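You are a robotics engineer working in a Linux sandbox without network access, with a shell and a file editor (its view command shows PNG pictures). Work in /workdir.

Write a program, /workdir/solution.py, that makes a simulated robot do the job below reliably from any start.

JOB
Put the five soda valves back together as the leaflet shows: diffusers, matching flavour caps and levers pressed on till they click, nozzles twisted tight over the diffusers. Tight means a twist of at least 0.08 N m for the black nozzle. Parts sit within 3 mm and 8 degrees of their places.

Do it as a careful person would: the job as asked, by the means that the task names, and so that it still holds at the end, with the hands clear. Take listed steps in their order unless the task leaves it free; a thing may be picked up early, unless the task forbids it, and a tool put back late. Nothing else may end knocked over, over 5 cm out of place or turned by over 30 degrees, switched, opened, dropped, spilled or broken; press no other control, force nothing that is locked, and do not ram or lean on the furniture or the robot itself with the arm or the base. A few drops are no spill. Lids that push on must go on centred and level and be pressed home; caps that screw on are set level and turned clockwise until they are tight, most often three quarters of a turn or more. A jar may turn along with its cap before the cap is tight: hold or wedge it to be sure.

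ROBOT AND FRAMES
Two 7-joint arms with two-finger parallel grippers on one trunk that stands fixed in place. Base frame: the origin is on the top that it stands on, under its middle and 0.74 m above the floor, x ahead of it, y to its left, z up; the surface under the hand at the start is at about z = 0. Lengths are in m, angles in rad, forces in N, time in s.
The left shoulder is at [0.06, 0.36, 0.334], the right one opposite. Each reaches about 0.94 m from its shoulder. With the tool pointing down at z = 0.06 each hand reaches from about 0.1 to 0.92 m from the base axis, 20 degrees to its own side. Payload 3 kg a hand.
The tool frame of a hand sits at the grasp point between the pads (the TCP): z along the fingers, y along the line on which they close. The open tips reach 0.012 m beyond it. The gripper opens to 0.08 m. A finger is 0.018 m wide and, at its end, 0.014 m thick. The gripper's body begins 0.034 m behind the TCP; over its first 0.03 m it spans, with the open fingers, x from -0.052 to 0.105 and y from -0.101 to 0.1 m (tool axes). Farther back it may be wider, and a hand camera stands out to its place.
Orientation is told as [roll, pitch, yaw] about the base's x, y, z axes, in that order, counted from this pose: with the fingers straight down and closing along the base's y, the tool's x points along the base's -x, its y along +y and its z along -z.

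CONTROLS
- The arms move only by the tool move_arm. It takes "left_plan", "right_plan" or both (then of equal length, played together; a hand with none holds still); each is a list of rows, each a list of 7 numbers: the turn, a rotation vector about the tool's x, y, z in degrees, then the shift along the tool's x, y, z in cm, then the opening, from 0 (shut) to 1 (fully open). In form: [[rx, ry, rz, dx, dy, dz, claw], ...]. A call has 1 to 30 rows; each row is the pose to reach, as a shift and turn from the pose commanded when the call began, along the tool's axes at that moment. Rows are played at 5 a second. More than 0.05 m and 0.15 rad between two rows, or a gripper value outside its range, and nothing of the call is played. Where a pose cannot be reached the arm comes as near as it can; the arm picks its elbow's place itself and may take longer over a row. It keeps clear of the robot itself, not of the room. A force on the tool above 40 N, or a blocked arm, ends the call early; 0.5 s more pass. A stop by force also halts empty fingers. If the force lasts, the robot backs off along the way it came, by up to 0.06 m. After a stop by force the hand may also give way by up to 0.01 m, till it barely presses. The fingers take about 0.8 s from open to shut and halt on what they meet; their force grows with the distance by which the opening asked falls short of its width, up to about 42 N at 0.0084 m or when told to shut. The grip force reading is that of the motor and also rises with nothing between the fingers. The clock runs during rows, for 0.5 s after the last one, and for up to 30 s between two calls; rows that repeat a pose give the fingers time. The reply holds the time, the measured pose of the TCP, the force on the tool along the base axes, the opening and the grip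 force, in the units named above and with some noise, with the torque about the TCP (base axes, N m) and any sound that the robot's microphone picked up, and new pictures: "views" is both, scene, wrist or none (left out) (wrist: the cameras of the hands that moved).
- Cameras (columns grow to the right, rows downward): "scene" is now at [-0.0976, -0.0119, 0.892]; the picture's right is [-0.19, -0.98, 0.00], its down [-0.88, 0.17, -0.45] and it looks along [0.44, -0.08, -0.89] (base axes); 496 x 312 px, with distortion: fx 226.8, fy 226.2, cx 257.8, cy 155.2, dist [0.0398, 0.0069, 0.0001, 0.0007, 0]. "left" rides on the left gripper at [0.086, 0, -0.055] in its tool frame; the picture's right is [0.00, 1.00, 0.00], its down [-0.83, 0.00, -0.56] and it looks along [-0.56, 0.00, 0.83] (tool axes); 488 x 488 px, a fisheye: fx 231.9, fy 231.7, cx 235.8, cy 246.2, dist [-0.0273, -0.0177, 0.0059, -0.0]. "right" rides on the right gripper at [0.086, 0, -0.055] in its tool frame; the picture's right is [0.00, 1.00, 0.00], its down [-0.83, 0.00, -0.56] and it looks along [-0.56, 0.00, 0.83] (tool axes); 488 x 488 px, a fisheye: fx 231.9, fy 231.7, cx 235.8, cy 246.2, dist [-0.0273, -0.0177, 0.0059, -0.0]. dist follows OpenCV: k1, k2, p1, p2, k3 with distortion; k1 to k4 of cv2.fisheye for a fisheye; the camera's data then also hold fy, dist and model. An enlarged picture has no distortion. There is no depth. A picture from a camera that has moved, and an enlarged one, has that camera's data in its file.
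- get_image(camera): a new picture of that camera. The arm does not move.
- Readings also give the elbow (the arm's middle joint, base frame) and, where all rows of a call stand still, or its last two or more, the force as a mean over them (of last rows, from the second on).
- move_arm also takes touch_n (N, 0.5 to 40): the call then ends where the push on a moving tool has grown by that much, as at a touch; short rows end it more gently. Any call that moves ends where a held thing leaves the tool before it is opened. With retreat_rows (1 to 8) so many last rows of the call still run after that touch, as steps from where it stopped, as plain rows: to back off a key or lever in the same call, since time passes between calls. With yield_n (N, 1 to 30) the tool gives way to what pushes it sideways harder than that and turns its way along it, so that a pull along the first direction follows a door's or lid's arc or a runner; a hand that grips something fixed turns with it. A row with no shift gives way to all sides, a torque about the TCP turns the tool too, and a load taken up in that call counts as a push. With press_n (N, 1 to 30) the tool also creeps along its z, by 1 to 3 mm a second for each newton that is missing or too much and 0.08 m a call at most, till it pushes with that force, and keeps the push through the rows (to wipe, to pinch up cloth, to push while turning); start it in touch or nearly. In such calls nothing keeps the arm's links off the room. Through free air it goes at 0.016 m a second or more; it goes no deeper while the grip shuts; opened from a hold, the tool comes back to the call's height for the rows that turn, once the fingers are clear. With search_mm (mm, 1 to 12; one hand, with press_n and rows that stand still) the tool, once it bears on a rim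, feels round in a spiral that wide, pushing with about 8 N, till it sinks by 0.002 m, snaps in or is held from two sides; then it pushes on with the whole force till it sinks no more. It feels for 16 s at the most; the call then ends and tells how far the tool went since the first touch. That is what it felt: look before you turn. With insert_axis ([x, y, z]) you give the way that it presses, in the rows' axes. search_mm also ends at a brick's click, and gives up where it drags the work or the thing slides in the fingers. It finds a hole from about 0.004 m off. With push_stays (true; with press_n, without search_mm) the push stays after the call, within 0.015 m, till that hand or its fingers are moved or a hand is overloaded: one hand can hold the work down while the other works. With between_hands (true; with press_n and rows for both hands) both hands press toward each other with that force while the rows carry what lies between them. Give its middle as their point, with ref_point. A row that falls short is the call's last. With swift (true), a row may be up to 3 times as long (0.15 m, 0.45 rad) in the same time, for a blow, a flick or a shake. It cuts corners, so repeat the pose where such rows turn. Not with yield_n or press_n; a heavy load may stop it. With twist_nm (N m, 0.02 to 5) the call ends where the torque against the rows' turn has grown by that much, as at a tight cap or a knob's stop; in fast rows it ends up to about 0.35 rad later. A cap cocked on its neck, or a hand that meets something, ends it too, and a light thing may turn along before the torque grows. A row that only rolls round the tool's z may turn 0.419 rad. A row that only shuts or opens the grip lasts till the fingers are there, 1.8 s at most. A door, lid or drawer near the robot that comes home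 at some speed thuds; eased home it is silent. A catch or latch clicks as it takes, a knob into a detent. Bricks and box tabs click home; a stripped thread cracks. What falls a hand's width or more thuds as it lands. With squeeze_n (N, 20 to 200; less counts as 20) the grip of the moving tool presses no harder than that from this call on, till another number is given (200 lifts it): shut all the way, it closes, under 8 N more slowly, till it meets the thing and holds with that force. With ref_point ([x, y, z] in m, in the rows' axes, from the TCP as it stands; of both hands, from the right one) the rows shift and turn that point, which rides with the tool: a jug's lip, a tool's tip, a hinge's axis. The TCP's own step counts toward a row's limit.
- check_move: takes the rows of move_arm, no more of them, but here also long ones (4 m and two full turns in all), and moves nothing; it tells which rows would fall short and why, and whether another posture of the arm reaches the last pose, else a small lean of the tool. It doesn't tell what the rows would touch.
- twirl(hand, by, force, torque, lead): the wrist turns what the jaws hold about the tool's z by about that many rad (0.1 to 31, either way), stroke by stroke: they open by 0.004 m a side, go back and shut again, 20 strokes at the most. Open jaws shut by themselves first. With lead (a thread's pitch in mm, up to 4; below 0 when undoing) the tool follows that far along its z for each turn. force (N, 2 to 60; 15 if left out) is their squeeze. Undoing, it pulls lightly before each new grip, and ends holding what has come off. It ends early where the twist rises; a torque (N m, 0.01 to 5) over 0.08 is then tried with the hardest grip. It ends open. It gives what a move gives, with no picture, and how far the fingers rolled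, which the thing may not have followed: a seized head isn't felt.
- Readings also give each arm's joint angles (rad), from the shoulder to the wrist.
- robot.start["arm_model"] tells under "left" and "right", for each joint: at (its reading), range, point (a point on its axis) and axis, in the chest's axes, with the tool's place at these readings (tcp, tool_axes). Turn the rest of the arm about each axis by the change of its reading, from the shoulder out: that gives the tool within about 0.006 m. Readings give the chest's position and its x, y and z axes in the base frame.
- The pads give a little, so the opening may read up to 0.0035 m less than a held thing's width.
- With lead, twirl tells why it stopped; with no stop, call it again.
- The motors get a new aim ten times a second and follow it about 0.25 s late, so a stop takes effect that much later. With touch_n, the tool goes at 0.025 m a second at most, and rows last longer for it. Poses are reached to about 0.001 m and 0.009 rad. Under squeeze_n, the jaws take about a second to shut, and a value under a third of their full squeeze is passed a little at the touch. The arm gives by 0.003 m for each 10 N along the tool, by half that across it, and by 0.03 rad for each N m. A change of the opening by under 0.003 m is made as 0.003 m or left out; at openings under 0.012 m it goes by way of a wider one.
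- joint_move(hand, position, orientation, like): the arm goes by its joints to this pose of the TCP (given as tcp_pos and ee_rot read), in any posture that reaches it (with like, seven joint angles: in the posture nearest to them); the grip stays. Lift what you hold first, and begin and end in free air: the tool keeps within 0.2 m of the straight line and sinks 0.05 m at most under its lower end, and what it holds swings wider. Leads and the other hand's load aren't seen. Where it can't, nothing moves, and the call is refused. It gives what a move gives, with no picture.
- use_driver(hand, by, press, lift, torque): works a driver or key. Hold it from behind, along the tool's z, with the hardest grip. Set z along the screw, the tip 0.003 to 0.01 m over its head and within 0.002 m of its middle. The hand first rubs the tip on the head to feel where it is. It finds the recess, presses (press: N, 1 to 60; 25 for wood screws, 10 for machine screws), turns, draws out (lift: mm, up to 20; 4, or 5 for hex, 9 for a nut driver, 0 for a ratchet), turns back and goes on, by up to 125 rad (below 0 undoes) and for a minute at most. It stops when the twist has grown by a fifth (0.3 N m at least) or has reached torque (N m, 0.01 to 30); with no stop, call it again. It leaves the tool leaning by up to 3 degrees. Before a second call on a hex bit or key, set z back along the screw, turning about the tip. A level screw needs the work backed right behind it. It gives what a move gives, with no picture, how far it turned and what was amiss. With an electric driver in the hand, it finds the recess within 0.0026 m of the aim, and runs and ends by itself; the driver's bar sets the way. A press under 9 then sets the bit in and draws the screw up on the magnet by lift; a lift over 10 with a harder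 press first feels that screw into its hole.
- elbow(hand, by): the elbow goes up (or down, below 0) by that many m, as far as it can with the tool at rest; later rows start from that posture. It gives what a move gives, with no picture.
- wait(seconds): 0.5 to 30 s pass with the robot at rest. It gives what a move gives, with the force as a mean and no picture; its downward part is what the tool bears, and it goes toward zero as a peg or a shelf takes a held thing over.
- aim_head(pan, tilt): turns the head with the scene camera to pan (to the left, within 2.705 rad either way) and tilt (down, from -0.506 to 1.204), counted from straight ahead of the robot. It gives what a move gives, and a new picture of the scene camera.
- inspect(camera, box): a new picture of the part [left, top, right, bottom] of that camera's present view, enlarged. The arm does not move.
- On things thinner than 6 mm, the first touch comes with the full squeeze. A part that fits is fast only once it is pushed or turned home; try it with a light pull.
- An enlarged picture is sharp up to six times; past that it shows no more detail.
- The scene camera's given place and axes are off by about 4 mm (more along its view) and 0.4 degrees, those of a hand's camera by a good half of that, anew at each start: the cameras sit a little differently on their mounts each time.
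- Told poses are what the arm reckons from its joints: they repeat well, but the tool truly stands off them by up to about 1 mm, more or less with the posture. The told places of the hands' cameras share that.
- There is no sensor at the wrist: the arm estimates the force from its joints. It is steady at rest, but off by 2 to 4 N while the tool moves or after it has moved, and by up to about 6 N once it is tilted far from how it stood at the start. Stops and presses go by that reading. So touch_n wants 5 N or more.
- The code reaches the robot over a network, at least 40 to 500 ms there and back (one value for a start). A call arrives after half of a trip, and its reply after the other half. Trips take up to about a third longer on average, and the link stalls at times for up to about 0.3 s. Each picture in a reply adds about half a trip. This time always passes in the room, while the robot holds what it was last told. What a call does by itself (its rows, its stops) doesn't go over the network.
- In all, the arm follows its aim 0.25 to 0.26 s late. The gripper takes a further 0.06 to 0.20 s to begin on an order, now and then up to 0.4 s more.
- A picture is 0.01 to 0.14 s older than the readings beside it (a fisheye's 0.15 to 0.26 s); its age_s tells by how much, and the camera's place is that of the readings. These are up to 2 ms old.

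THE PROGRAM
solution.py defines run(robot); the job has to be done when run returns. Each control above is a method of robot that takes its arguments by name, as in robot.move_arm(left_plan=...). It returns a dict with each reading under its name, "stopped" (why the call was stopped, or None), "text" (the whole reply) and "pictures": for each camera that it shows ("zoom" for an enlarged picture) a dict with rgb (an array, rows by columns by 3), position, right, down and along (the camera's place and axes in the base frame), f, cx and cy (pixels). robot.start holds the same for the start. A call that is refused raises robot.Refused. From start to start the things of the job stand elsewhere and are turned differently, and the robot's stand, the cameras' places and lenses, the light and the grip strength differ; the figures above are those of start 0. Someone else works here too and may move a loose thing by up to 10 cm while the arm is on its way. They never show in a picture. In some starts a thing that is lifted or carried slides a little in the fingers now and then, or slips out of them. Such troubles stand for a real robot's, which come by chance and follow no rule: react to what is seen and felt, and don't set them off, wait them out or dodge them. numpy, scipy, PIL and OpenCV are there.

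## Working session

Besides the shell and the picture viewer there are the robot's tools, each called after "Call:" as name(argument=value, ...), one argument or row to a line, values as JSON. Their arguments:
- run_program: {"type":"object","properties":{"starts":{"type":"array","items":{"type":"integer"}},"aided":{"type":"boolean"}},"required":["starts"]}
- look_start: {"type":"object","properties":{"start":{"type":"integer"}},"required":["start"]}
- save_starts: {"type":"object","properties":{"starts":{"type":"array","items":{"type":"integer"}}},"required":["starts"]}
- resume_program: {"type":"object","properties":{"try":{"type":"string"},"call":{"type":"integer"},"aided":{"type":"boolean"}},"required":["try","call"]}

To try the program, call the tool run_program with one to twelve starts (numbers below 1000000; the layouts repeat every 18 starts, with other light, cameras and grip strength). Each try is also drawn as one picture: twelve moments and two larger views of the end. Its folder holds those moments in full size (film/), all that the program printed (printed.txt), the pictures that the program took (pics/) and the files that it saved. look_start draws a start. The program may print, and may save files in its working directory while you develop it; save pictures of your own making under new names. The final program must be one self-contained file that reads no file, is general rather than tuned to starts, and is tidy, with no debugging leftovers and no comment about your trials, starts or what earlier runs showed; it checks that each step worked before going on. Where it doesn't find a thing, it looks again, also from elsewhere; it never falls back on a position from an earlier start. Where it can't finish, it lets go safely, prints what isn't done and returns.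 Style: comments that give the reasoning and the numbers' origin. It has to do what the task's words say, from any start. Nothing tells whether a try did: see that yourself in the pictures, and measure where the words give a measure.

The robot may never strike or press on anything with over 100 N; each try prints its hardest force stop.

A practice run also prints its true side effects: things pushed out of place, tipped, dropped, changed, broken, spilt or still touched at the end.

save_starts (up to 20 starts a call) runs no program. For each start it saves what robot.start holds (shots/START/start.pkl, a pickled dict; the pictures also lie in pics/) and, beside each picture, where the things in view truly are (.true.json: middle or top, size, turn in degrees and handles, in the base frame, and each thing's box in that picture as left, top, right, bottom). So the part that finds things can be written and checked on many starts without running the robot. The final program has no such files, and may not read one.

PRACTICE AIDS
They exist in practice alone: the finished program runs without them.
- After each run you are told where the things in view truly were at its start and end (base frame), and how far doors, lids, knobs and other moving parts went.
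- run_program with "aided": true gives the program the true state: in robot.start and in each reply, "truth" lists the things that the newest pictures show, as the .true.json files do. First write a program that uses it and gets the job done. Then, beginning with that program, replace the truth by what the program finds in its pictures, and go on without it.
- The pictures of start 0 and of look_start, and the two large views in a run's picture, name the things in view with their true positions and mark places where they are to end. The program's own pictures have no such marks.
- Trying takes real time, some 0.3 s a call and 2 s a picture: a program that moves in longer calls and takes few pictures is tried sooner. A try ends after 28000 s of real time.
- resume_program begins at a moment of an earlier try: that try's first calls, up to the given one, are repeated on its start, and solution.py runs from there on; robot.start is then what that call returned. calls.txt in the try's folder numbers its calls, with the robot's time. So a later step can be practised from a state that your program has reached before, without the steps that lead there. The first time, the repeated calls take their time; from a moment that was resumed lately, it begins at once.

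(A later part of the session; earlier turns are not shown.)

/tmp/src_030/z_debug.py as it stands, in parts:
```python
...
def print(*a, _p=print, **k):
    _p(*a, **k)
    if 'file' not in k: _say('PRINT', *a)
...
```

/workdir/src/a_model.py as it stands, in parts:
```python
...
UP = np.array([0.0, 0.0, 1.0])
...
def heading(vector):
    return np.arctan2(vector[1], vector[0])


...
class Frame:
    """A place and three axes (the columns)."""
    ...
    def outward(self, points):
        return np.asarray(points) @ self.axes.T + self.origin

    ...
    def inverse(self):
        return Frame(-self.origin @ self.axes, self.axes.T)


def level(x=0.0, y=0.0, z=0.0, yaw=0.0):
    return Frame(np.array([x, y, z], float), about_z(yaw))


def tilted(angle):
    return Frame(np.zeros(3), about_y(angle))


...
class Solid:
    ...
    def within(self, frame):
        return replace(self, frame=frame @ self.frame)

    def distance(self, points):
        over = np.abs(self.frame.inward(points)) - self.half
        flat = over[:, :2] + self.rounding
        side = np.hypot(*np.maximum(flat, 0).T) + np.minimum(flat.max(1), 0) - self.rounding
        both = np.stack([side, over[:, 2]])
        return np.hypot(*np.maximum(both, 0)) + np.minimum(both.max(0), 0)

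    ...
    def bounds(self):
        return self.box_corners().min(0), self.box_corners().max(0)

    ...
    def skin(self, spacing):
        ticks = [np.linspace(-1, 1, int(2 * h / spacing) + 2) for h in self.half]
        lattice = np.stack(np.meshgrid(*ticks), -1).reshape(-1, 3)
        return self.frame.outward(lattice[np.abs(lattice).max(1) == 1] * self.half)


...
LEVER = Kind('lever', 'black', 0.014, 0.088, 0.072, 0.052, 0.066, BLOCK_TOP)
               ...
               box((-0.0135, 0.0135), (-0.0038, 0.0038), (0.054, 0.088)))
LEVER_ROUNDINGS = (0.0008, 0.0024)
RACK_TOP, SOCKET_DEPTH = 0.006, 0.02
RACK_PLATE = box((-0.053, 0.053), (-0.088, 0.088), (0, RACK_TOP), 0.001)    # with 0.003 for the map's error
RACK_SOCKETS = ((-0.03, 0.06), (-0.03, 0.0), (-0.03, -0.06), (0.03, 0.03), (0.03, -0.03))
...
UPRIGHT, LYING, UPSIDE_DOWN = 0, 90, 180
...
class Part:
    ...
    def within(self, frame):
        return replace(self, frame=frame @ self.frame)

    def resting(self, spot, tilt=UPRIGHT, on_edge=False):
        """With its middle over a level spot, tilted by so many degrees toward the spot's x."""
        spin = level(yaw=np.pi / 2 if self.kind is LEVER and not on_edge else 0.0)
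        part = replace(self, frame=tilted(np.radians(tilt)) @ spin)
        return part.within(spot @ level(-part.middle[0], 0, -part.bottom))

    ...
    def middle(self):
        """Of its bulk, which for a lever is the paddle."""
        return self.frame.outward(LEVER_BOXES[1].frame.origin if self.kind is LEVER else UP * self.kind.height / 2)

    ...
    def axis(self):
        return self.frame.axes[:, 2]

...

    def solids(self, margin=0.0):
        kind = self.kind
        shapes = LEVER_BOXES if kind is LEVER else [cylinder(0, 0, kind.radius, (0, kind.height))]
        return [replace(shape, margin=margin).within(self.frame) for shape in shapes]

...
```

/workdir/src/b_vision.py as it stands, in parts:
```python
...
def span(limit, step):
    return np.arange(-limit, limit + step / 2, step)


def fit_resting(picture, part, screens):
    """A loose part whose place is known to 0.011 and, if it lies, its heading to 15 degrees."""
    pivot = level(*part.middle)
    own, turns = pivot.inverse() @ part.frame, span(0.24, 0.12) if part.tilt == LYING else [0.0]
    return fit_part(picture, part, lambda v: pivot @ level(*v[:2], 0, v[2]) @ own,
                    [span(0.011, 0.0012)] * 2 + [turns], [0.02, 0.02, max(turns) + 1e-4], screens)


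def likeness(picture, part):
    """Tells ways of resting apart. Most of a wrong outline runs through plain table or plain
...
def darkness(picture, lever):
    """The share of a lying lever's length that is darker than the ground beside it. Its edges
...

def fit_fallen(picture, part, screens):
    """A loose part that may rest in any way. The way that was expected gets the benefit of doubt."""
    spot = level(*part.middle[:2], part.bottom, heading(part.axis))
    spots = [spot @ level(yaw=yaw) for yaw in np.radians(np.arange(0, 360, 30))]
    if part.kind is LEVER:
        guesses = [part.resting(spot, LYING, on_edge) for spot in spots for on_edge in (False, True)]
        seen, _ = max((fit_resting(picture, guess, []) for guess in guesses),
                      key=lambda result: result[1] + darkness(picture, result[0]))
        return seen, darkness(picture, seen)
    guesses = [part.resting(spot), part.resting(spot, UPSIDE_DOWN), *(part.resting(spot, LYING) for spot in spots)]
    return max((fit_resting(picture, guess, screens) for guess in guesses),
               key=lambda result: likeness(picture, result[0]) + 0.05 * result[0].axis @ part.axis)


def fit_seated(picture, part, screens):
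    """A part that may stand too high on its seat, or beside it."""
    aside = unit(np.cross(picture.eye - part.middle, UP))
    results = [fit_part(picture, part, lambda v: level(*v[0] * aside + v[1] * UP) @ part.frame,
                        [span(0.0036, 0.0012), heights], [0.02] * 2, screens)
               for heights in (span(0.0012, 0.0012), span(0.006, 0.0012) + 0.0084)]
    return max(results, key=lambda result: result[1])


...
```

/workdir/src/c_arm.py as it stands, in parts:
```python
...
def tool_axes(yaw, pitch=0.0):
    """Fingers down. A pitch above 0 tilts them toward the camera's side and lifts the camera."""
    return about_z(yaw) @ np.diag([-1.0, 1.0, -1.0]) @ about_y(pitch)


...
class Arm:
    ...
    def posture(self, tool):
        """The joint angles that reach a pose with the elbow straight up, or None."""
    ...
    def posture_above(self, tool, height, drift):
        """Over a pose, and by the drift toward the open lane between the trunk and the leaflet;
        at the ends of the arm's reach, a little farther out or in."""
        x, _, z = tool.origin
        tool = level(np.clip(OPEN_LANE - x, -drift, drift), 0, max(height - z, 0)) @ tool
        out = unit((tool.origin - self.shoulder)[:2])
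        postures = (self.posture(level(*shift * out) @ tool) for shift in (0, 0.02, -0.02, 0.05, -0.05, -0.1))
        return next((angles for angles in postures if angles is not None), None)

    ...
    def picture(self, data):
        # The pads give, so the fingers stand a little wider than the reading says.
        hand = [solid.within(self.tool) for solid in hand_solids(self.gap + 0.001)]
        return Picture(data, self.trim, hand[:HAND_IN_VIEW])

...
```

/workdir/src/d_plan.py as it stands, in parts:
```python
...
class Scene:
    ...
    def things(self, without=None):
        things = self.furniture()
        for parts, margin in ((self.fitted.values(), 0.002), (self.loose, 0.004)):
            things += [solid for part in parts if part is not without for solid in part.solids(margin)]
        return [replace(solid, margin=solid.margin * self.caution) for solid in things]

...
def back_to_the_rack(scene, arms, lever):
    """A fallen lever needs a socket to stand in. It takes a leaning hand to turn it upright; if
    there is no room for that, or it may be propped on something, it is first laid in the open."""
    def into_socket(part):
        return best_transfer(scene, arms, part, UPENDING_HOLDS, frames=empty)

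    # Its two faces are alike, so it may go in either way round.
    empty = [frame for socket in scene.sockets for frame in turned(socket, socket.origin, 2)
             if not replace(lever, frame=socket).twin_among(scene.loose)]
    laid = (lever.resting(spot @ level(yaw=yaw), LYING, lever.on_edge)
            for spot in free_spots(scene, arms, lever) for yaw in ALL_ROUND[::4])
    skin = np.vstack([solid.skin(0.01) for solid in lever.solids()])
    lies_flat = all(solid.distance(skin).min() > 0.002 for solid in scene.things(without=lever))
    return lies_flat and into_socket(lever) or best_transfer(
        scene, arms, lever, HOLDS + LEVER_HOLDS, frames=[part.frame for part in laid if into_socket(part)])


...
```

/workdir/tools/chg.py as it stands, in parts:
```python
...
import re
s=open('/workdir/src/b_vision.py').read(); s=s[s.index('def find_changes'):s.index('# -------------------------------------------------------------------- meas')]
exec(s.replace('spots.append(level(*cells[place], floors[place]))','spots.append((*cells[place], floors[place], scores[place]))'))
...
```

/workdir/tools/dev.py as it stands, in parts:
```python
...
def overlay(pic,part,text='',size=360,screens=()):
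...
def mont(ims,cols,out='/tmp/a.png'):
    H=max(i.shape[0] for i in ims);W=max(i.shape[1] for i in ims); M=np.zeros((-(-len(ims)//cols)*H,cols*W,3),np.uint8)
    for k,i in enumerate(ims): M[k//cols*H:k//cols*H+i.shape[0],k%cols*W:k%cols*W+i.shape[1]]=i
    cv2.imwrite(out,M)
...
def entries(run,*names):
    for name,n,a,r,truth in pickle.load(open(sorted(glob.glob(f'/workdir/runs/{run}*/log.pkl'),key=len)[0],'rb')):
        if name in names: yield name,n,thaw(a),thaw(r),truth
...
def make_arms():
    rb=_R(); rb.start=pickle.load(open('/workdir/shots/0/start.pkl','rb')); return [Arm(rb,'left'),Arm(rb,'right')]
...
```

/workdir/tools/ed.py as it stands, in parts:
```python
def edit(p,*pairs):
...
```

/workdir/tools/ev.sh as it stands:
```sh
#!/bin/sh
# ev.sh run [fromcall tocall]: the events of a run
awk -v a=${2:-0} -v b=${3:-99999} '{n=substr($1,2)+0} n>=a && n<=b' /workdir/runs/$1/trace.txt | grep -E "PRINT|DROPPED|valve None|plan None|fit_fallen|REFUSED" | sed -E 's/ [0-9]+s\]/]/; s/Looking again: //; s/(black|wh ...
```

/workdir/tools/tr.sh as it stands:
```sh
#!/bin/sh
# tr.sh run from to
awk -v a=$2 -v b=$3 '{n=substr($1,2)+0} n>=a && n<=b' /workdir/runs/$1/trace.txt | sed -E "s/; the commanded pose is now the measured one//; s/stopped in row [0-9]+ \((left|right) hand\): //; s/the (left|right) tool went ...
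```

```bash
cd /workdir; cat > /tmp/t6.py <<'E'
exec(open('/workdir/tools/dev.py').read())
e=[e for e in entries('031_start65','plan')][-1]; sc=e[2][0]; arms=make_arms(); arm=arms[0]
tool=Frame(np.array([0.355,-0.0923,0.2147]),Rotation.from_euler('xyz',[0,0.017,1.744]).as_matrix()@tool_axes(0))
q=arm.posture(tool); print(q, arm.ranges)
for p in (0,0.005,0.01,0.015,0.017,0.02,0.03,0.05):
    tool=Frame(np.array([0.355,-0.0923,0.2147]),Rotation.from_euler('xyz',[0,p,1.744]).as_matrix()@tool_axes(0))
    print(p,arm.posture(tool))
E
python /tmp/t6.py; cat runs/031_start65/pics/*.json | tail -0; ls runs/031_start65
```

```text
None (array([-2.5623, -1.6279, -2.7623,  0.9047, -2.6623, -0.376 , -3.5277]), array([2.5623, 1.6279, 2.7623, 3.0219, 2.6623, 3.0241, 1.9569]))
0 None
0.005 None
0.01 None
0.015 None
0.017 None
0.02 None
0.03 None
0.05 None
calls.txt
film
film.png
log.pkl
pics
printed.txt
solution.py
trace.txt
```

```bash
cd /workdir; for r in 58 61; do echo == $r; W=170 tools/ev.sh 031_start$r | head -60; done
```

```text
== 58
[79] fit_fallen diffuser [0.640 0.083 0.011 ] sup 0.89 axis [0. 0. 1.] vs truth [0.1 -1.4 0. ] tilt 0 diffuser
[512] DROPPED cap [0.313 -0.130 0.094]
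[513] PRINT the blue cap slipped out of the fingers
[611] plan None
[611] PRINT no cap is in view and in reach
[644] plan None
[644] PRINT no cap is in view and in reach
[671] plan None
[671] PRINT no cap is in view and in reach
[698] plan None
[698] PRINT no cap is in view and in reach
[724] plan None
[724] PRINT no cap is in view and in reach
[752] plan None
[752] PRINT no cap is in view and in reach
[779] plan None
[779] PRINT no cap is in view and in reach
[805] plan None
[805] PRINT no cap is in view and in reach
[833] plan None
[833] PRINT no cap is in view and in reach
[861] plan None
[861] PRINT no cap is in view and in reach
[887] plan None
[887] PRINT no cap is in view and in reach
[916] plan None
[916] PRINT Giving up: no cap is in view and in reach
[916] PRINT Not done: the cap of the blue valve.
[916] PRINT Not done: the lever of the red valve.
[916] PRINT Not done: the lever of the green valve.
[916] PRINT Not done: the lever of the blue valve.
[916] PRINT Not done: the lever of the orange valve.
[916] PRINT Not done: the lever of the brown valve.
[916] PRINT calls 916 clock 1491.7 real 1691
== 61
[86] plan diffuser [0.182 0.336] right to [0.66 -0.428 0. ] grips 3 pitch -32 cost 13.64
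[97] REFUSED joint_move [0.300418921443606, 0.329384378112187, 0.330402720721617] it found no way there; nothing moved
[97] REFUSED joint_move [0.283983681165933, 0.282163881832789, 0.420377874085164] it found no way there; nothing moved
[97] REFUSED joint_move [0.300418921443606, 0.329384378112187, 0.330402720721617] it found no way there; nothing moved
[97] REFUSED joint_move [0.283983681165933, 0.282163881832789, 0.420377874085164] it found no way there; nothing moved
[97] REFUSED joint_move [0.300418921443606, 0.329384378112187, 0.330402720721617] it found no way there; nothing moved
[97] REFUSED joint_move [0.283983681165933, 0.282163881832789, 0.420377874085164] it found no way there; nothing moved
[97] REFUSED joint_move [0.300418921443606, 0.329384378112187, 0.330402720721617] it found no way there; nothing moved
[97] REFUSED joint_move [0.283983681165933, 0.282163881832789, 0.420377874085164] it found no way there; nothing moved
[97] PRINT the right arm does not get there
[233] plan diffuser [0.184 0.336] right to [0.64 -0.528 0. ] grips 1 pitch -18 cost 34.78
[240] PRINT the right arm does not get there
[252] plan nozzle [0.268 0.382] right to [0.64 -0.528 0. ] grips 3 pitch 16 cost 2.20
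[275] plan diffuser [0.184 0.336] right to [0.5 -0.568 0. ] grips 2 pitch 48 cost 10.16
[617] DROPPED cap [0.312 -0.098 0.124]
[618] PRINT the green cap slipped out of the fingers
[636] fit_fallen green cap [0.336 -0.132 0.058] sup 0.96 axis [0. 0. 1.] vs truth [-1.6 -1.1 -0.5] tilt 0
[831] PRINT the lever slipped out of the fingers
[856] DROPPED lever [0.419 -0.238 0.153 ]
[857] PRINT the lever slipped out of the fingers
[873] fit_fallen lever [0.420 -0.222 0.013] sup 1.00 axis [-0.01 1. 0. ] vs truth [2.1 1.9 -4.5] tilt 81
[873] plan lever [0.420 -0.222] right to [0.329 0.312 0.013] grips 1 pitch 0 cost 21.76
[881] fit_fallen lever [0.415 -0.211 0.013] sup 0.95 axis [-0.13 0.99 0. ] vs truth [0.2 12.8 -4.5] tilt 81
[881] plan lever [0.415 -0.211] left to [0.421 0.379 0.013] grips 1 pitch -16 cost 22.25
[894] fit_fallen lever [0.413 -0.214 0.013] sup 0.76 axis [-0.14 0.99 0. ] vs truth [-1.5 9.9 -4.5] tilt 81
[899] PRINT the fingers missed the lever
[911] plan lever [0.413 -0.214] left to [0.421 0.379 0.013] grips 1 pitch -16 cost 22.11
[919] fit_fallen lever [0.410 -0.205 0.013] sup 0.81 axis [-0.15 0.99 0. ] vs truth [-4.4 18.5 -4.5] tilt 82
[919] plan lever [0.410 -0.205] left to [0.421 0.379 0.013] grips 1 pitch -16 cost 22.55
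[926] fit_fallen lever [0.409 -0.202 0.013] sup 0.76 axis [-0.16 0.99 0. ] vs truth [-4.9 21.7 -4.5] tilt 82
[931] PRINT the fingers missed the lever
[948] fit_fallen lever [0.416 -0.225 0.013] sup 0.76 axis [-0.23 0.97 0. ] vs truth [3.9 -0.1 -4.5] tilt 82
[948] plan lever [0.416 -0.225] right to [0.329 0.312 0.013] grips 1 pitch -16 cost 22.14
[956] fit_fallen lever [0.409 -0.216 0.013] sup 0.57 axis [-0.31 0.95 0. ] vs truth [-0.7 9.5 -4.5] tilt 82
[956] plan lever [0.409 -0.216] right to [0.329 0.312 0.013] grips 1 pitch -16 cost 22.52
[962] fit_fallen lever [0.416 -0.217 0.013] sup 0.67 axis [-0.04 1. 0. ] vs truth [-1.6 7.7 -4.5] tilt 82
[962] plan lever [0.416 -0.217] right to [0.329 0.312 0.013] grips 1 pitch 0 cost 21.91
[969] fit_fallen lever [0.413 -0.213 0.013] sup 0.95 axis [-0.16 0.99 0. ] vs truth [-1. 12.3 -4.5] tilt 82
[969] plan lever [0.413 -0.213] left to [0.421 0.379 0.013] grips 1 pitch -16 cost 22.22
[982] fit_fallen lever [0.411 -0.211 0.013] sup 0.90 axis [-0.17 0.99 0. ] vs truth [-3.1 13.9 -4.5] tilt 82
[987] PRINT the fingers missed the lever
[1005] fit_fallen lever [0.414 -0.226 0.013] sup 0.62 axis [-0.11 0.99 0. ] vs truth [-1.5 -1. -4.5] tilt 82
[1005] plan lever [0.414 -0.226] right to [0.329 0.312 0.013] grips 1 pitch 0 cost 21.94
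[1013] fit_fallen lever [0.415 -0.218 0.013] sup 0.81 axis [-0.01 -1. 0. ] vs truth [-3.2 60.7 -4.5] tilt 82
[1042] plan None
[1042] PRINT no lever is in view and in reach
[1072] plan None
[1072] PRINT no lever is in view and in reach
[1098] plan lever [0.415 -0.218] right to [0.571 0.272 0.013] grips 1 pitch 0 cost 26.80
[1106] plan None
[1106] PRINT no lever is in view and in reach
[1145] fit_fallen lever [0.410 -0.225 0.013] sup 0.95 axis [-0.29 0.96 0. ] vs truth [1.2 -357.6 -80.5] tilt 0
[1145] plan lever [0.410 -0.225] right to [0.329 0.312 0.013] grips 1 pitch -16 cost 21.81
[1153] fit_fallen lever [0.411 -0.216 0.013] sup 0.95 axis [-0.17 0.99 0. ] vs truth [-2.9 9.2 -4.5] tilt 82
[1153] plan lever [0.411 -0.216] left to [0.421 0.379 0.013] grips 1 pitch -16 cost 21.90
[1166] fit_fallen lever [0.410 -0.210 0.013] sup 0.86 axis [-0.17 0.99 0. ] vs truth [-4.2 14.9 -4.5] tilt 82
[1171] PRINT the fingers missed the lever
[1213] fit_fallen lever [0.412 -0.216 0.013] sup 0.71 axis [-0.12 0.99 0. ] vs truth [-1. -349.5 -80.5] tilt 0
[1213] plan lever [0.412 -0.216] left to [0.421 0.379 0.013] grips 1 pitch -16 cost 21.85
[1225] fit_fallen lever [0.407 -0.205 0.013] sup 0.76 axis [-0.13 0.99 0. ] vs truth [-6.7 19.5 -4.5] tilt 82
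```

```bash
cd /workdir; cat > /tmp/t7.py <<'E'
exec(open('/workdir/tools/dev.py').read())
ims=[]
for name,n,a,r,truth in entries('031_start61','fit_fallen'):
    if n in (873,881,894,948,956,1013):
        ims.append(overlay(a[0],r[0],str(n),size=400))
mont(ims,3,'/tmp/a.png')
E
python /tmp/t7.py; ls runs/031_start58/film; ls runs/031_start58/pics | awk 'NR%20==0' | head -30
```

```text
00_0s.png
01_37s.png
02_85s.png
03_146s.png
04_215s.png
05_312s.png
06_507s.png
07_743s.png
08_916s.png
09_1072s.png
10_1325s.png
11_1492s.png
017_zoom.png
077_zoom.png
118_right.png
198_zoom.png
282_right.png
346_zoom.png
413_zoom.png
495_right.png
571_zoom.png
618_zoom.png
676_zoom.png
703_zoom.png
731_zoom.png
758_zoom.png
785_zoom.png
814_zoom.png
841_zoom.png
868_zoom.png
896_zoom.png
925_zoom.png
951_zoom.png
```

View /tmp/a.png

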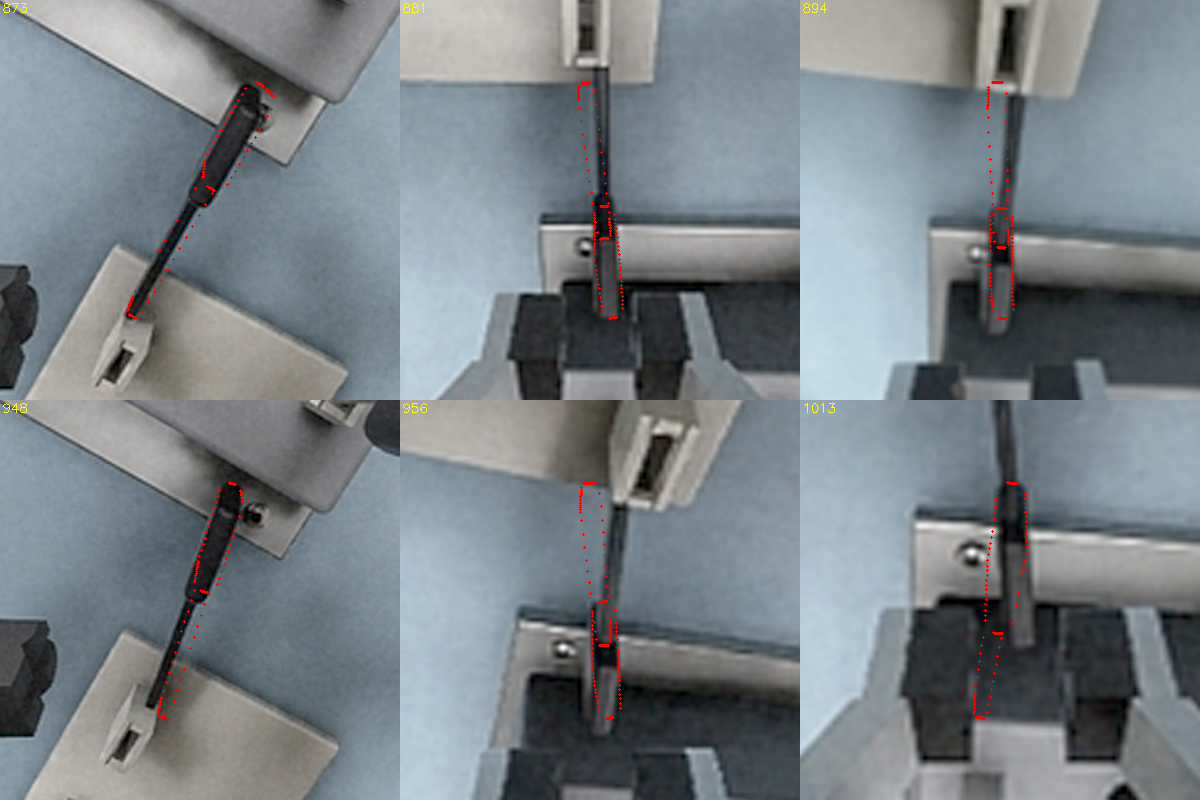

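View /workdir/runs/031_start58/film.png

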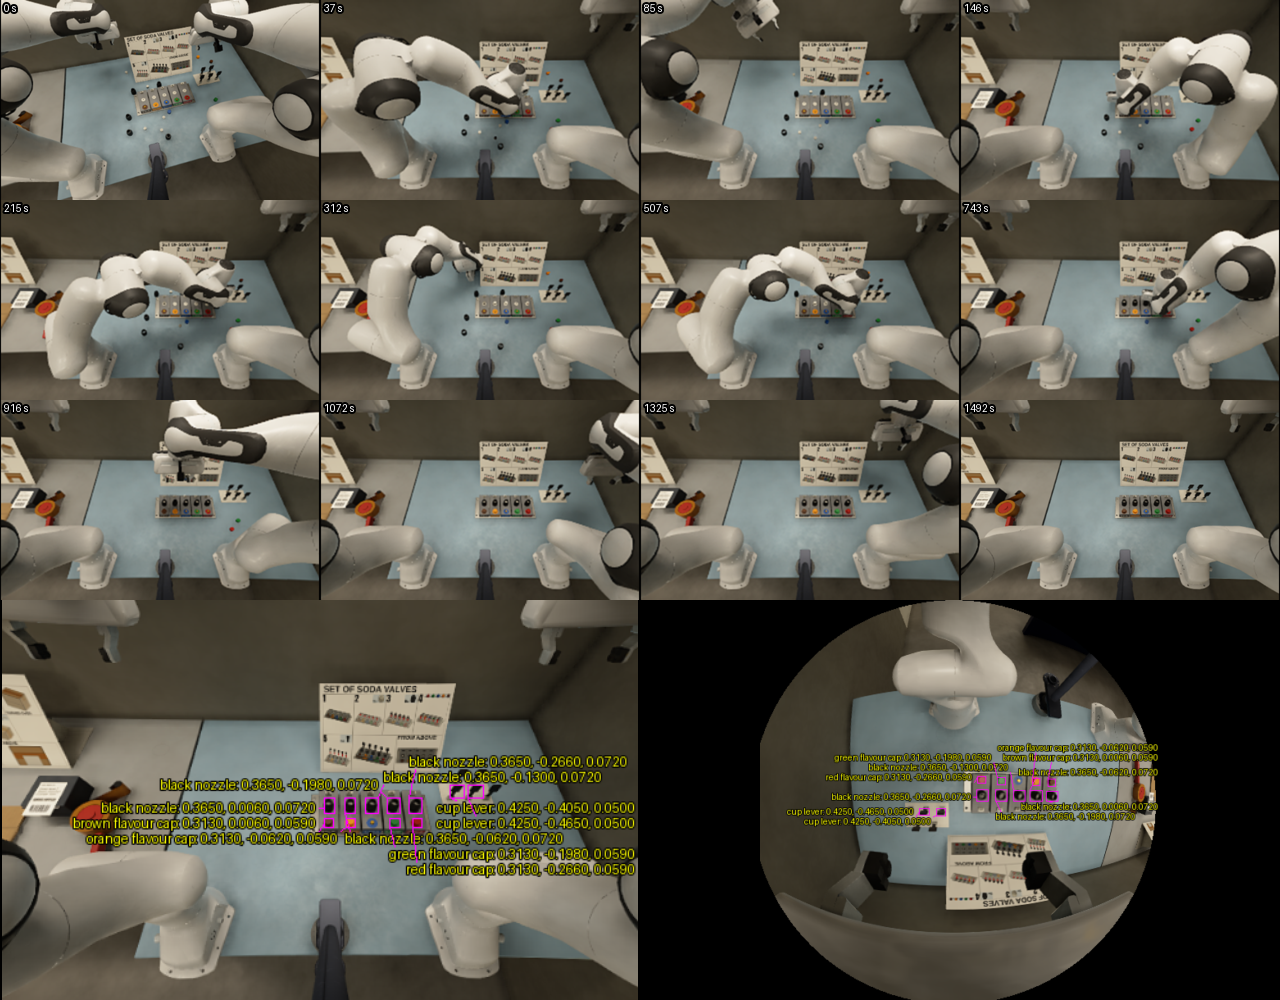

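```bash
cd /workdir; W=220 tools/tr.sh 031_start61 893 900 | grep -v fit_resting; W=220 tools/tr.sh 031_start61 925 932 | grep -v fit_resting; echo; W=170 tools/ev.sh 031_start60; echo;  W=170 tools/ev.sh 031_start63; cat runs/031_start58/printed.txt | tail -3
```

```text
[894 1435s] fit_fallen black lever [ 0.4138 -0.2144  0.0135] sup 0.76 moved [-2.  -2.9  0. ] axis [-0.14  0.99  0.  ] vs truth [-1.5  9.9 -4.5] tilt 81 cup lever 16.1s
[896 1448s] . move_ l  [0.4181 -0.2443 0.0471] [-0.005 -0.279 1.709] [0.9 -0.8 -0.2] 0.0143 j3 0.063  
[897 1450s] . move_ l {'touch_n': 12} [0.418 -0.2457 0.0168] [0.002 -0.281 1.712] [1.1 -0.1 1.3] 0.0143 j3 0.07  
[898 1451s] . move_ l  [0.4181 -0.2457 0.0167] [0.002 -0.281 1.712] [0.9 -0.2 1.2] 0.0077 j3 0.07  
[899 1452s] . move_ l  [0.4181 -0.2457 0.0167] [0.002 -0.281 1.712] [0.9 -0.1 1.2] 0.0147 j3 0.07  
[899 1452s] PRINT Looking again: the fingers missed the black lever
[900 1456s] . move_ l {'touch_n': 12} [0.4202 -0.255 0.0797] [0.002 -0.281 1.712] [1.9 0.4 -0.3] 0.0147 j3 0.054  
[926 1502s] fit_fallen black lever [ 0.4097 -0.2027  0.0135] sup 0.76 moved [-1. 3.1  0. ] axis [-0.16  0.99  0.  ] vs truth [-4.9 21.7 -4.5] tilt 82 cup lever 15.8s
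[928 1515s] . move_ l  [0.4144 -0.2334 0.0463] [0.0 -0.274 1.737] [-0.7 0.3 0.3] 0.0147 j3 0.049  
[929 1517s] . move_ l {'touch_n': 12} [0.4148 -0.2337 0.0199] [-0.004 -0.283 1.738] [-1.3 0.7 5.8] 0.0143 j3 0.051  
[930 1518s] . move_ l  [0.4161 -0.2336 0.0198] [-0.005 -0.284 1.74] [-0.2 2.6 7.2] 0.0077 j3 0.049  
[931 1520s] . move_ l  [0.416 -0.2337 0.02] [-0.005 -0.284 1.74] [0.6 -0.2 0.5] 0.0147 j3 0.049  
[931 1520s] PRINT Looking again: the fingers missed the black lever
[932 1523s] . move_ l {'touch_n': 12} [0.4161 -0.2429 0.0805] [-0.005 -0.284 1.74] [2.6 0.4 -1.5] 0.0147 j3 0.07  

[126] fit_fallen diffuser [0.369 0.293 0.009 ] sup 0.16 axis [0.37 -0.93 0. ] vs truth [32.5 85.4 -2. ] tilt 0 diffuser
[126] PRINT the diffuser is not where it was
[143] fit_fallen diffuser [0.337 0.208 0.011 ] sup 0.89 axis [0. 0. 1.] vs truth [0.8 0.6 0. ] tilt 0 diffuser
[258] PRINT the diffuser slipped out of the fingers
[275] fit_fallen diffuser [0.475 0.123 0.011 ] sup 0.90 axis [0. 0. 1.] vs truth [1.3 0.9 0. ] tilt 0 diffuser
[588] DROPPED cap [0.316 0.060 0.124]
[589] PRINT the brown cap slipped out of the fingers
[607] fit_fallen brown cap [0.316 0.067 0.058] sup 0.88 axis [0. 0. 1.] vs truth [0.3 0.5 -0.5] tilt 0
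[807] DROPPED lever [0.445 -0.275 0.153]
[808] PRINT the lever slipped out of the fingers
[825] fit_fallen lever [0.404 -0.307 0.003] sup 1.00 axis [-0.97 0.23 0. ] vs truth [13.2 -351.9 -90.2] tilt 0
[825] plan lever [0.404 -0.307] right to [0.378 0.393 0.003] grips 1 pitch 0 cost 27.24
[837] fit_fallen lever [0.395 -0.305 0.003] sup 1.00 axis [-0.99 0.13 0. ] vs truth [5.3 -346.9 -90.2] tilt 0
[837] plan lever [0.395 -0.305] right to [0.378 0.393 0.003] grips 1 pitch 0 cost 22.52
[844] fit_fallen lever [0.402 -0.305 0.003] sup 1.00 axis [-0.99 0.12 0. ] vs truth [11.9 -346.3 -90.2] tilt 0
[847] PRINT stopped in row 2 (right hand): the force on the tool passed its limit at 40 N (the readings are from after the stop); the commanded pose is now the measured o
[858] plan lever [0.402 -0.305 ] left to [0.109 0.006 0.003] grips 1 pitch 24 cost 24.67
[865] fit_fallen lever [0.393 -0.305 0.003] sup 0.95 axis [-0.99 0.12 0. ] vs truth [3.7 -346.9 -90.2] tilt 0
[865] plan lever [0.393 -0.305] right to [0.378 0.393 0.003] grips 1 pitch 0 cost 21.75
[877] fit_fallen lever [0.403 -0.304 0.003] sup 1.00 axis [-0.99 0.13 0. ] vs truth [12.7 -346.1 -90.2] tilt 0
[877] plan lever [0.403 -0.304] left to [0.109 0.006 0.003] grips 1 pitch 16 cost 24.30
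[889] fit_fallen lever [0.391 -0.305 0.003] sup 0.90 axis [-0.99 0.13 0. ] vs truth [1.2 -346.6 -90.2] tilt 0
[889] plan lever [0.391 -0.305 ] right to [0.378 0.393 0.003] grips 1 pitch 0 cost 21.33
[901] fit_fallen lever [0.395 -0.304 0.003] sup 1.00 axis [-0.99 0.11 0. ] vs truth [5.5 -345.6 -90.2] tilt 0
[904] PRINT stopped in row 2 (right hand): the force on the tool passed its limit at 40 N (the readings are from after the stop); the commanded pose is now the measured o
[916] plan lever [0.395 -0.304] right to [0.378 0.393 0.003] grips 1 pitch 0 cost 22.61
[924] fit_fallen lever [0.405 -0.304 0.003] sup 1.00 axis [-0.99 0.12 0. ] vs truth [15.4 -346. -90.2] tilt 0
[924] plan lever [0.405 -0.304] right to [0.378 0.393 0.003] grips 1 pitch 0 cost 27.33
[930] fit_fallen lever [0.401 -0.304 0.003] sup 1.00 axis [-0.99 0.11 0. ] vs truth [11.5 -345.8 -90.2] tilt 0
[936] PRINT the fingers missed the lever
[947] plan lever [0.401 -0.304] left to [0.109 0.006 0.003] grips 1 pitch 16 cost 25.33
[954] fit_fallen lever [0.395 -0.304 0.003] sup 0.86 axis [-0.99 0.11 0. ] vs truth [4.9 -345.1 -90.2] tilt 0
[975] plan lever [0.18 0.006] right to [0.425 -0.364 0.006 ] grips 1 pitch 40 cost 4.31
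[1071] PRINT calls 1071 clock 1845.0 real 1959

[243] fit_fallen nozzle [0.38 0.360 0.021] sup 0.04 axis [0. 0. 1.] vs truth [-18. -81.3 -0.5] tilt 0 nozzle
[243] PRINT the nozzle is not where it was
[260] fit_fallen nozzle [0.398 0.441 0.021] sup 0.87 axis [0. 0. 1.] vs truth [0.7 -0.2 -0.5] tilt 0 nozzle
[530] DROPPED cap [0.314 0.092 0.125]
[531] PRINT the brown cap slipped out of the fingers
[548] fit_fallen brown cap [0.375 0.067 0.062 ] sup 0.73 axis [-0.15 0.99 0. ] vs truth [0.1 -0.3 -0. ] tilt 86
[548] plan brown cap [0.375 0.067] left to [0.591 0.45 0.012 ] grips 1 pitch 0 cost 21.08
[571] plan brown cap [0.583 0.45 ] left to [0.591 0.45 0.012 ] grips 1 pitch 0 cost 18.33
[579] fit_fallen brown cap [0.586 0.451 0.012 ] sup 0.59 axis [-1. -0.02 0. ] vs truth [1.5 -0.7 -0. ] tilt 85
[596] plan brown cap [0.591 0.441] left to [0.598 0.35 0.002] grips 1 pitch 48 cost 8.38
[604] fit_fallen brown cap [0.592 0.444 0.012 ] sup 0.62 axis [-0. -1. 0.] vs truth [1.7 1.3 -0. ] tilt 85
[612] PRINT the brown cap slipped out of the fingers
[628] fit_fallen brown cap [0.620 0.306 0.012 ] sup 0.87 axis [0.43 -0.9 0. ] vs truth [0.2 -0.7 -0. ] tilt 90
[628] plan brown cap [0.620 0.306] left to [0.591 0.35 0.012 ] grips 1 pitch 0 cost 19.37
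[651] plan brown cap [0.6 0.35] left to [0.297 0.33 0.004] grips 1 pitch -16 cost 8.23
[688] fit_fallen brown cap [0.304 0.319 0.008] sup 0.06 axis [0. 0. 1.] vs truth [-42.5 35.2 -3.5] tilt 85
[688] PRINT the brown cap is not where it was
[704] fit_fallen brown cap [0.347 0.284 0.012 ] sup 0.55 axis [-0.72 0.7 0. ] vs truth [0.3 0.9 -0. ] tilt 85
[704] plan brown cap [0.347 0.284] left to [0.597 0.35 0.004] grips 1 pitch 32 cost 10.18
[715] fit_fallen brown cap [0.348 0.282 0.012 ] sup 0.64 axis [0.77 -0.64 0. ] vs truth [1.9 -1.1 -0. ] tilt 85
[715] plan brown cap [0.348 0.282] right to [0.297 0.33 0.004] grips 1 pitch -16 cost 8.19
[789] PRINT the brown cap does not go on
[821] PRINT the brown cap is not on its seat
[836] fit_fallen brown cap [0.640 -0.530 0.008] sup 0.80 axis [0. -0. -1.] vs truth [1.1 -0.2 -0.5] tilt 180
[836] plan brown cap [0.640 -0.530] right to [0.631 -0.53 0.014] grips 4 pitch 56 cost 24.59
[861] plan brown cap [0.639 -0.532] right to [0.297 0.33 0.004] grips 1 pitch -8 cost 15.67
[870] fit_fallen brown cap [0.636 -0.532 0.012 ] sup 0.68 axis [0.97 -0.24 0. ] vs truth [0.4 -0.2 -0. ] tilt 85
[875] PRINT the fingers missed the brown cap
[893] fit_fallen brown cap [0.572 -0.515 0.012 ] sup 0.53 axis [-0.82 -0.57 0. ] vs truth [-0.1 -1.2 -0. ] tilt 90
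[893] plan brown cap [0.572 -0.515] right to [0.297 0.33 0.004] grips 1 pitch 32 cost 11.33
[901] fit_fallen brown cap [0.573 -0.514 0.012 ] sup 0.92 axis [-0.7 0.71 0. ] vs truth [0. -0.9 -0. ] tilt 90
[901] plan brown cap [0.573 -0.514] right to [0.631 -0.53 0.012 ] grips 1 pitch 0 cost 18.28
[925] plan brown cap [0.631 -0.521] right to [0.297 0.33 0.004] grips 1 pitch -16 cost 8.12
[1135] DROPPED lever [0.463 -0.268 0.152]
[1136] PRINT the lever slipped out of the fingers
[1152] fit_fallen lever [0.291 -0.340 0.003] sup 1.00 axis [0.98 -0.2 0. ] vs truth [-152.1 -168.9 -90.2] tilt 0
[1152] plan lever [0.291 -0.340] right to [0.425 -0.364 0.006 ] grips 1 pitch 40 cost 4.54
[1245] PRINT calls 1245 clock 2261.9 real 3461
Not done: the lever of the orange valve.
Not done: the lever of the brown valve.
calls 916 clock 1491.7 real 1691
```

```bash
cd /workdir; cp -r src /tmp/src_031; cd tools && python3 - <<'E'
from ed import edit
edit('c_arm.py',
'''        at the ends of the arm's reach, a little farther out or in."""''',
'''        at the ends of the arm's range, a little turned or farther out or in."""''',
'''        postures = (self.posture(level(*shift * out) @ tool) for shift in (0, 0.02, -0.02, 0.05, -0.05, -0.1))
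''',
'''        postures = (self.posture(level(*shift * out) @ tool @ level(yaw=roll))
                    for roll in (0, 0.2, -0.2) for shift in (0, 0.02, -0.02, 0.05, -0.05, -0.1))
''')
edit('a_model.py',
'''LEVER_ROUNDINGS = (0.0008, 0.0024)
''','''LEVER_ROUNDINGS = (0.0008, 0.0024)
LEVER_BALANCE = 0.059       # the centre of the two boxes' volume, from the foot
''',
'''    def solids(self, margin=0.0):
        kind = self.kind
''','''    def skin(self):
        return np.vstack([solid.skin(0.004) for solid in self.solids()])

    def solids(self, margin=0.0):
        kind = self.kind
''')
edit('d_plan.py',
'''    skin = np.vstack([solid.skin(0.01) for solid in lever.solids()])
    lies_flat = all(solid.distance(skin).min() > 0.002 for solid in scene.things(without=lever))
''','''    lies_flat = all(solid.distance(lever.skin()).min() > 0.002 for solid in scene.things(without=lever))
''')
edit('b_vision.py',
('def fit_fallen(','def fit_seated('),
'''def propped(lever, solids):
    """A lying lever, let down onto the low things under it till its weight sinks no more."""
    def rise(part):
        x, y, z = part.skin().T
        # Within the map's error of a solid's side, it is more likely to lie beside it than on it.
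        floors = [solid.bounds[1][2] * (solid.distance(np.c_[x, y, 0 * z + solid.frame.origin[2]]) < -0.002)
                  for solid in near]
        return (np.max([0 * z, *floors], axis=0) - z).max()

    near = [solid for solid in solids if solid.bounds[1][2] < 0.1 and solid.distance(lever.middle[None]) < 0.1]
    pivot = level(*lever.frame.outward(UP * LEVER_BALANCE), heading(lever.axis))
    tilts = np.arcsin(lever.axis[2]) + np.radians(span(40, 2))
    lowest = min((lever.within(pivot @ tilted(tilt) @ pivot.inverse()) for tilt in tilts), key=rise)
    return lowest.within(level(z=rise(lowest)))


def fit_fallen_lever(picture, guesses, solids):
    def merit(result):
        return result[1] + darkness(picture, result[0])

    flat, _ = max((fit_resting(picture, guess, []) for guess in guesses), key=merit)
    # If it lies higher than was guessed, it is by that much nearer along the line of sight.
    sight, results = (picture.eye - flat.middle) / (picture.eye - flat.middle)[2], []
    for height, turn in itertools.product((0, 0.006, 0.012, 0.02), (0, -0.25, 0.25)):
        lever = flat.within(level(*flat.middle + height * sight, turn) @ level(*-flat.middle))
        for _ in range(2):
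            lever, support = fit_resting(picture, propped(lever, solids), [])
        results.append((lever, support - 30 * np.abs(propped(lever, solids).skin() - lever.skin()).mean(0)[2]))
    lever, _ = max(results, key=merit)
    return lever, darkness(picture, lever)


def fit_fallen(picture, part, screens):
    """A loose part that may rest in any way. The way that was expected gets the benefit of doubt."""
    spot = level(*part.middle[:2], part.bottom, heading(part.axis))
    spots = [spot @ level(yaw=yaw) for yaw in np.radians(np.arange(0, 360, 30))]
    if part.kind is LEVER:
        guesses = [part.resting(spot, LYING, on_edge) for spot in spots for on_edge in (False, True)]
        return fit_fallen_lever(picture, guesses, screens)
    guesses = [part.resting(spot), part.resting(spot, UPSIDE_DOWN), *(part.resting(spot, LYING) for spot in spots)]
    return max((fit_resting(picture, guess, screens) for guess in guesses),
               key=lambda result: likeness(picture, result[0]) + 0.05 * result[0].axis @ part.axis)


''')
E
cd ..; grep -n "def fit_seated" src/b_vision.py; nproc; cat > tools/lev.py <<'E'
exec(open('/workdir/tools/dev.py').read())
from multiprocessing import Pool
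cv2.setNumThreads(1)
jobs=[]
for run in sys.argv[1:]:
    es=[e for e in entries(run,'fit_fallen') if e[2][1].kind is LEVER]
    jobs+=[(run,e) for e in es[:10]]
def go(k):
    run,(name,n,a,r,truth)=jobs[k]; t=time.time(); p,s=fit_fallen(*a)
    return f"{run} {n} old {r[0].middle.round(3)} {r[0].axis.round(2)} new {p.middle.round(3)} {p.axis.round(2)} e{int(p.on_edge)} {s:.2f} {time.time()-t:.0f}s", overlay(a[0],p,f'{run[-2:]} {n}',size=260)
with Pool(os.cpu_count()) as P: R=P.map(go,range(len(jobs)),1)
for r in R: print(r[0])
mont([r[1] for r in R],5)
E
OMP_NUM_THREADS=1 python tools/lev.py 031_start60 031_start61
```

```text
495:def fit_seated(picture, part, screens):
2
031_start60 825 old [ 0.404 -0.308  0.004] [-0.97  0.23  0.  ] new [ 0.394 -0.305  0.012] [-0.86  0.11 -0.5 ] e0 1.00 22s
031_start60 837 old [ 0.396 -0.305  0.004] [-0.99  0.13  0.  ] new [ 0.393 -0.305  0.011] [-0.88  0.1  -0.47] e0 1.00 17s
031_start60 844 old [ 0.402 -0.305  0.004] [-0.99  0.12  0.  ] new [ 0.393 -0.305  0.011] [-0.88  0.1  -0.47] e0 1.00 16s
031_start60 865 old [ 0.394 -0.306  0.004] [-0.99  0.12  0.  ] new [ 0.388 -0.304  0.011] [-0.89  0.1  -0.44] e0 1.00 16s
031_start60 877 old [ 0.403 -0.305  0.004] [-0.99  0.13  0.  ] new [ 0.393 -0.305  0.011] [-0.88  0.09 -0.47] e0 1.00 16s
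031_start60 889 old [ 0.391 -0.305  0.004] [-0.99  0.13  0.  ] new [ 0.388 -0.304  0.011] [-0.88  0.1  -0.47] e0 1.00 20s
031_start60 901 old [ 0.396 -0.305  0.004] [-0.99  0.11  0.  ] new [ 0.393 -0.305  0.011] [-0.88  0.1  -0.47] e0 1.00 16s
031_start60 924 old [ 0.406 -0.305  0.004] [-0.99  0.12  0.  ] new [ 0.393 -0.304  0.011] [-0.88  0.09 -0.47] e0 1.00 15s
031_start60 930 old [ 0.402 -0.305  0.004] [-0.99  0.11  0.  ] new [ 0.393 -0.305  0.011] [-0.88  0.09 -0.47] e0 1.00 15s
031_start60 954 old [ 0.395 -0.304  0.004] [-0.99  0.11  0.  ] new [ 0.388 -0.302  0.011] [-0.88  0.11 -0.47] e0 1.00 21s
031_start61 873 old [ 0.421 -0.222  0.014] [-0.01  1.    0.  ] new [ 0.418 -0.217  0.022] [-0.03  0.99 -0.14] e1 1.00 14s
031_start61 881 old [ 0.416 -0.211  0.014] [-0.13  0.99  0.  ] new [ 0.416 -0.222  0.019] [-0.13  0.99  0.1 ] e1 1.00 21s
031_start61 894 old [ 0.414 -0.214  0.014] [-0.14  0.99  0.  ] new [ 0.417 -0.214  0.02 ] [-0.04  1.   -0.  ] e1 0.81 20s
031_start61 919 old [ 0.411 -0.206  0.014] [-0.15  0.99  0.  ] new [ 0.41  -0.215  0.019] [-0.17  0.99 -0.  ] e1 0.81 21s
031_start61 926 old [ 0.41  -0.203  0.014] [-0.16  0.99  0.  ] new [ 0.412 -0.214  0.019] [-0.19  0.98  0.1 ] e1 0.81 21s
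031_start61 948 old [ 0.417 -0.226  0.014] [-0.23  0.97  0.  ] new [ 0.414 -0.22   0.02 ] [-0.24  0.96  0.1 ] e1 0.86 14s
031_start61 956 old [ 0.41  -0.217  0.014] [-0.31  0.95  0.  ] new [ 0.415 -0.223  0.019] [-0.16  0.98  0.1 ] e1 0.76 21s
031_start61 962 old [ 0.416 -0.217  0.014] [-0.04  1.    0.  ] new [ 0.411 -0.219  0.02 ] [-0.2   0.97  0.1 ] e1 0.86 21s
031_start61 969 old [ 0.414 -0.213  0.014] [-0.16  0.99  0.  ] new [ 0.414 -0.225  0.022] [-0.14  0.97 -0.17] e1 1.00 21s
031_start61 982 old [ 0.411 -0.211  0.014] [-0.17  0.99  0.  ] new [ 0.413 -0.229  0.017] [-0.17  0.96 -0.24] e1 1.00 20s
```

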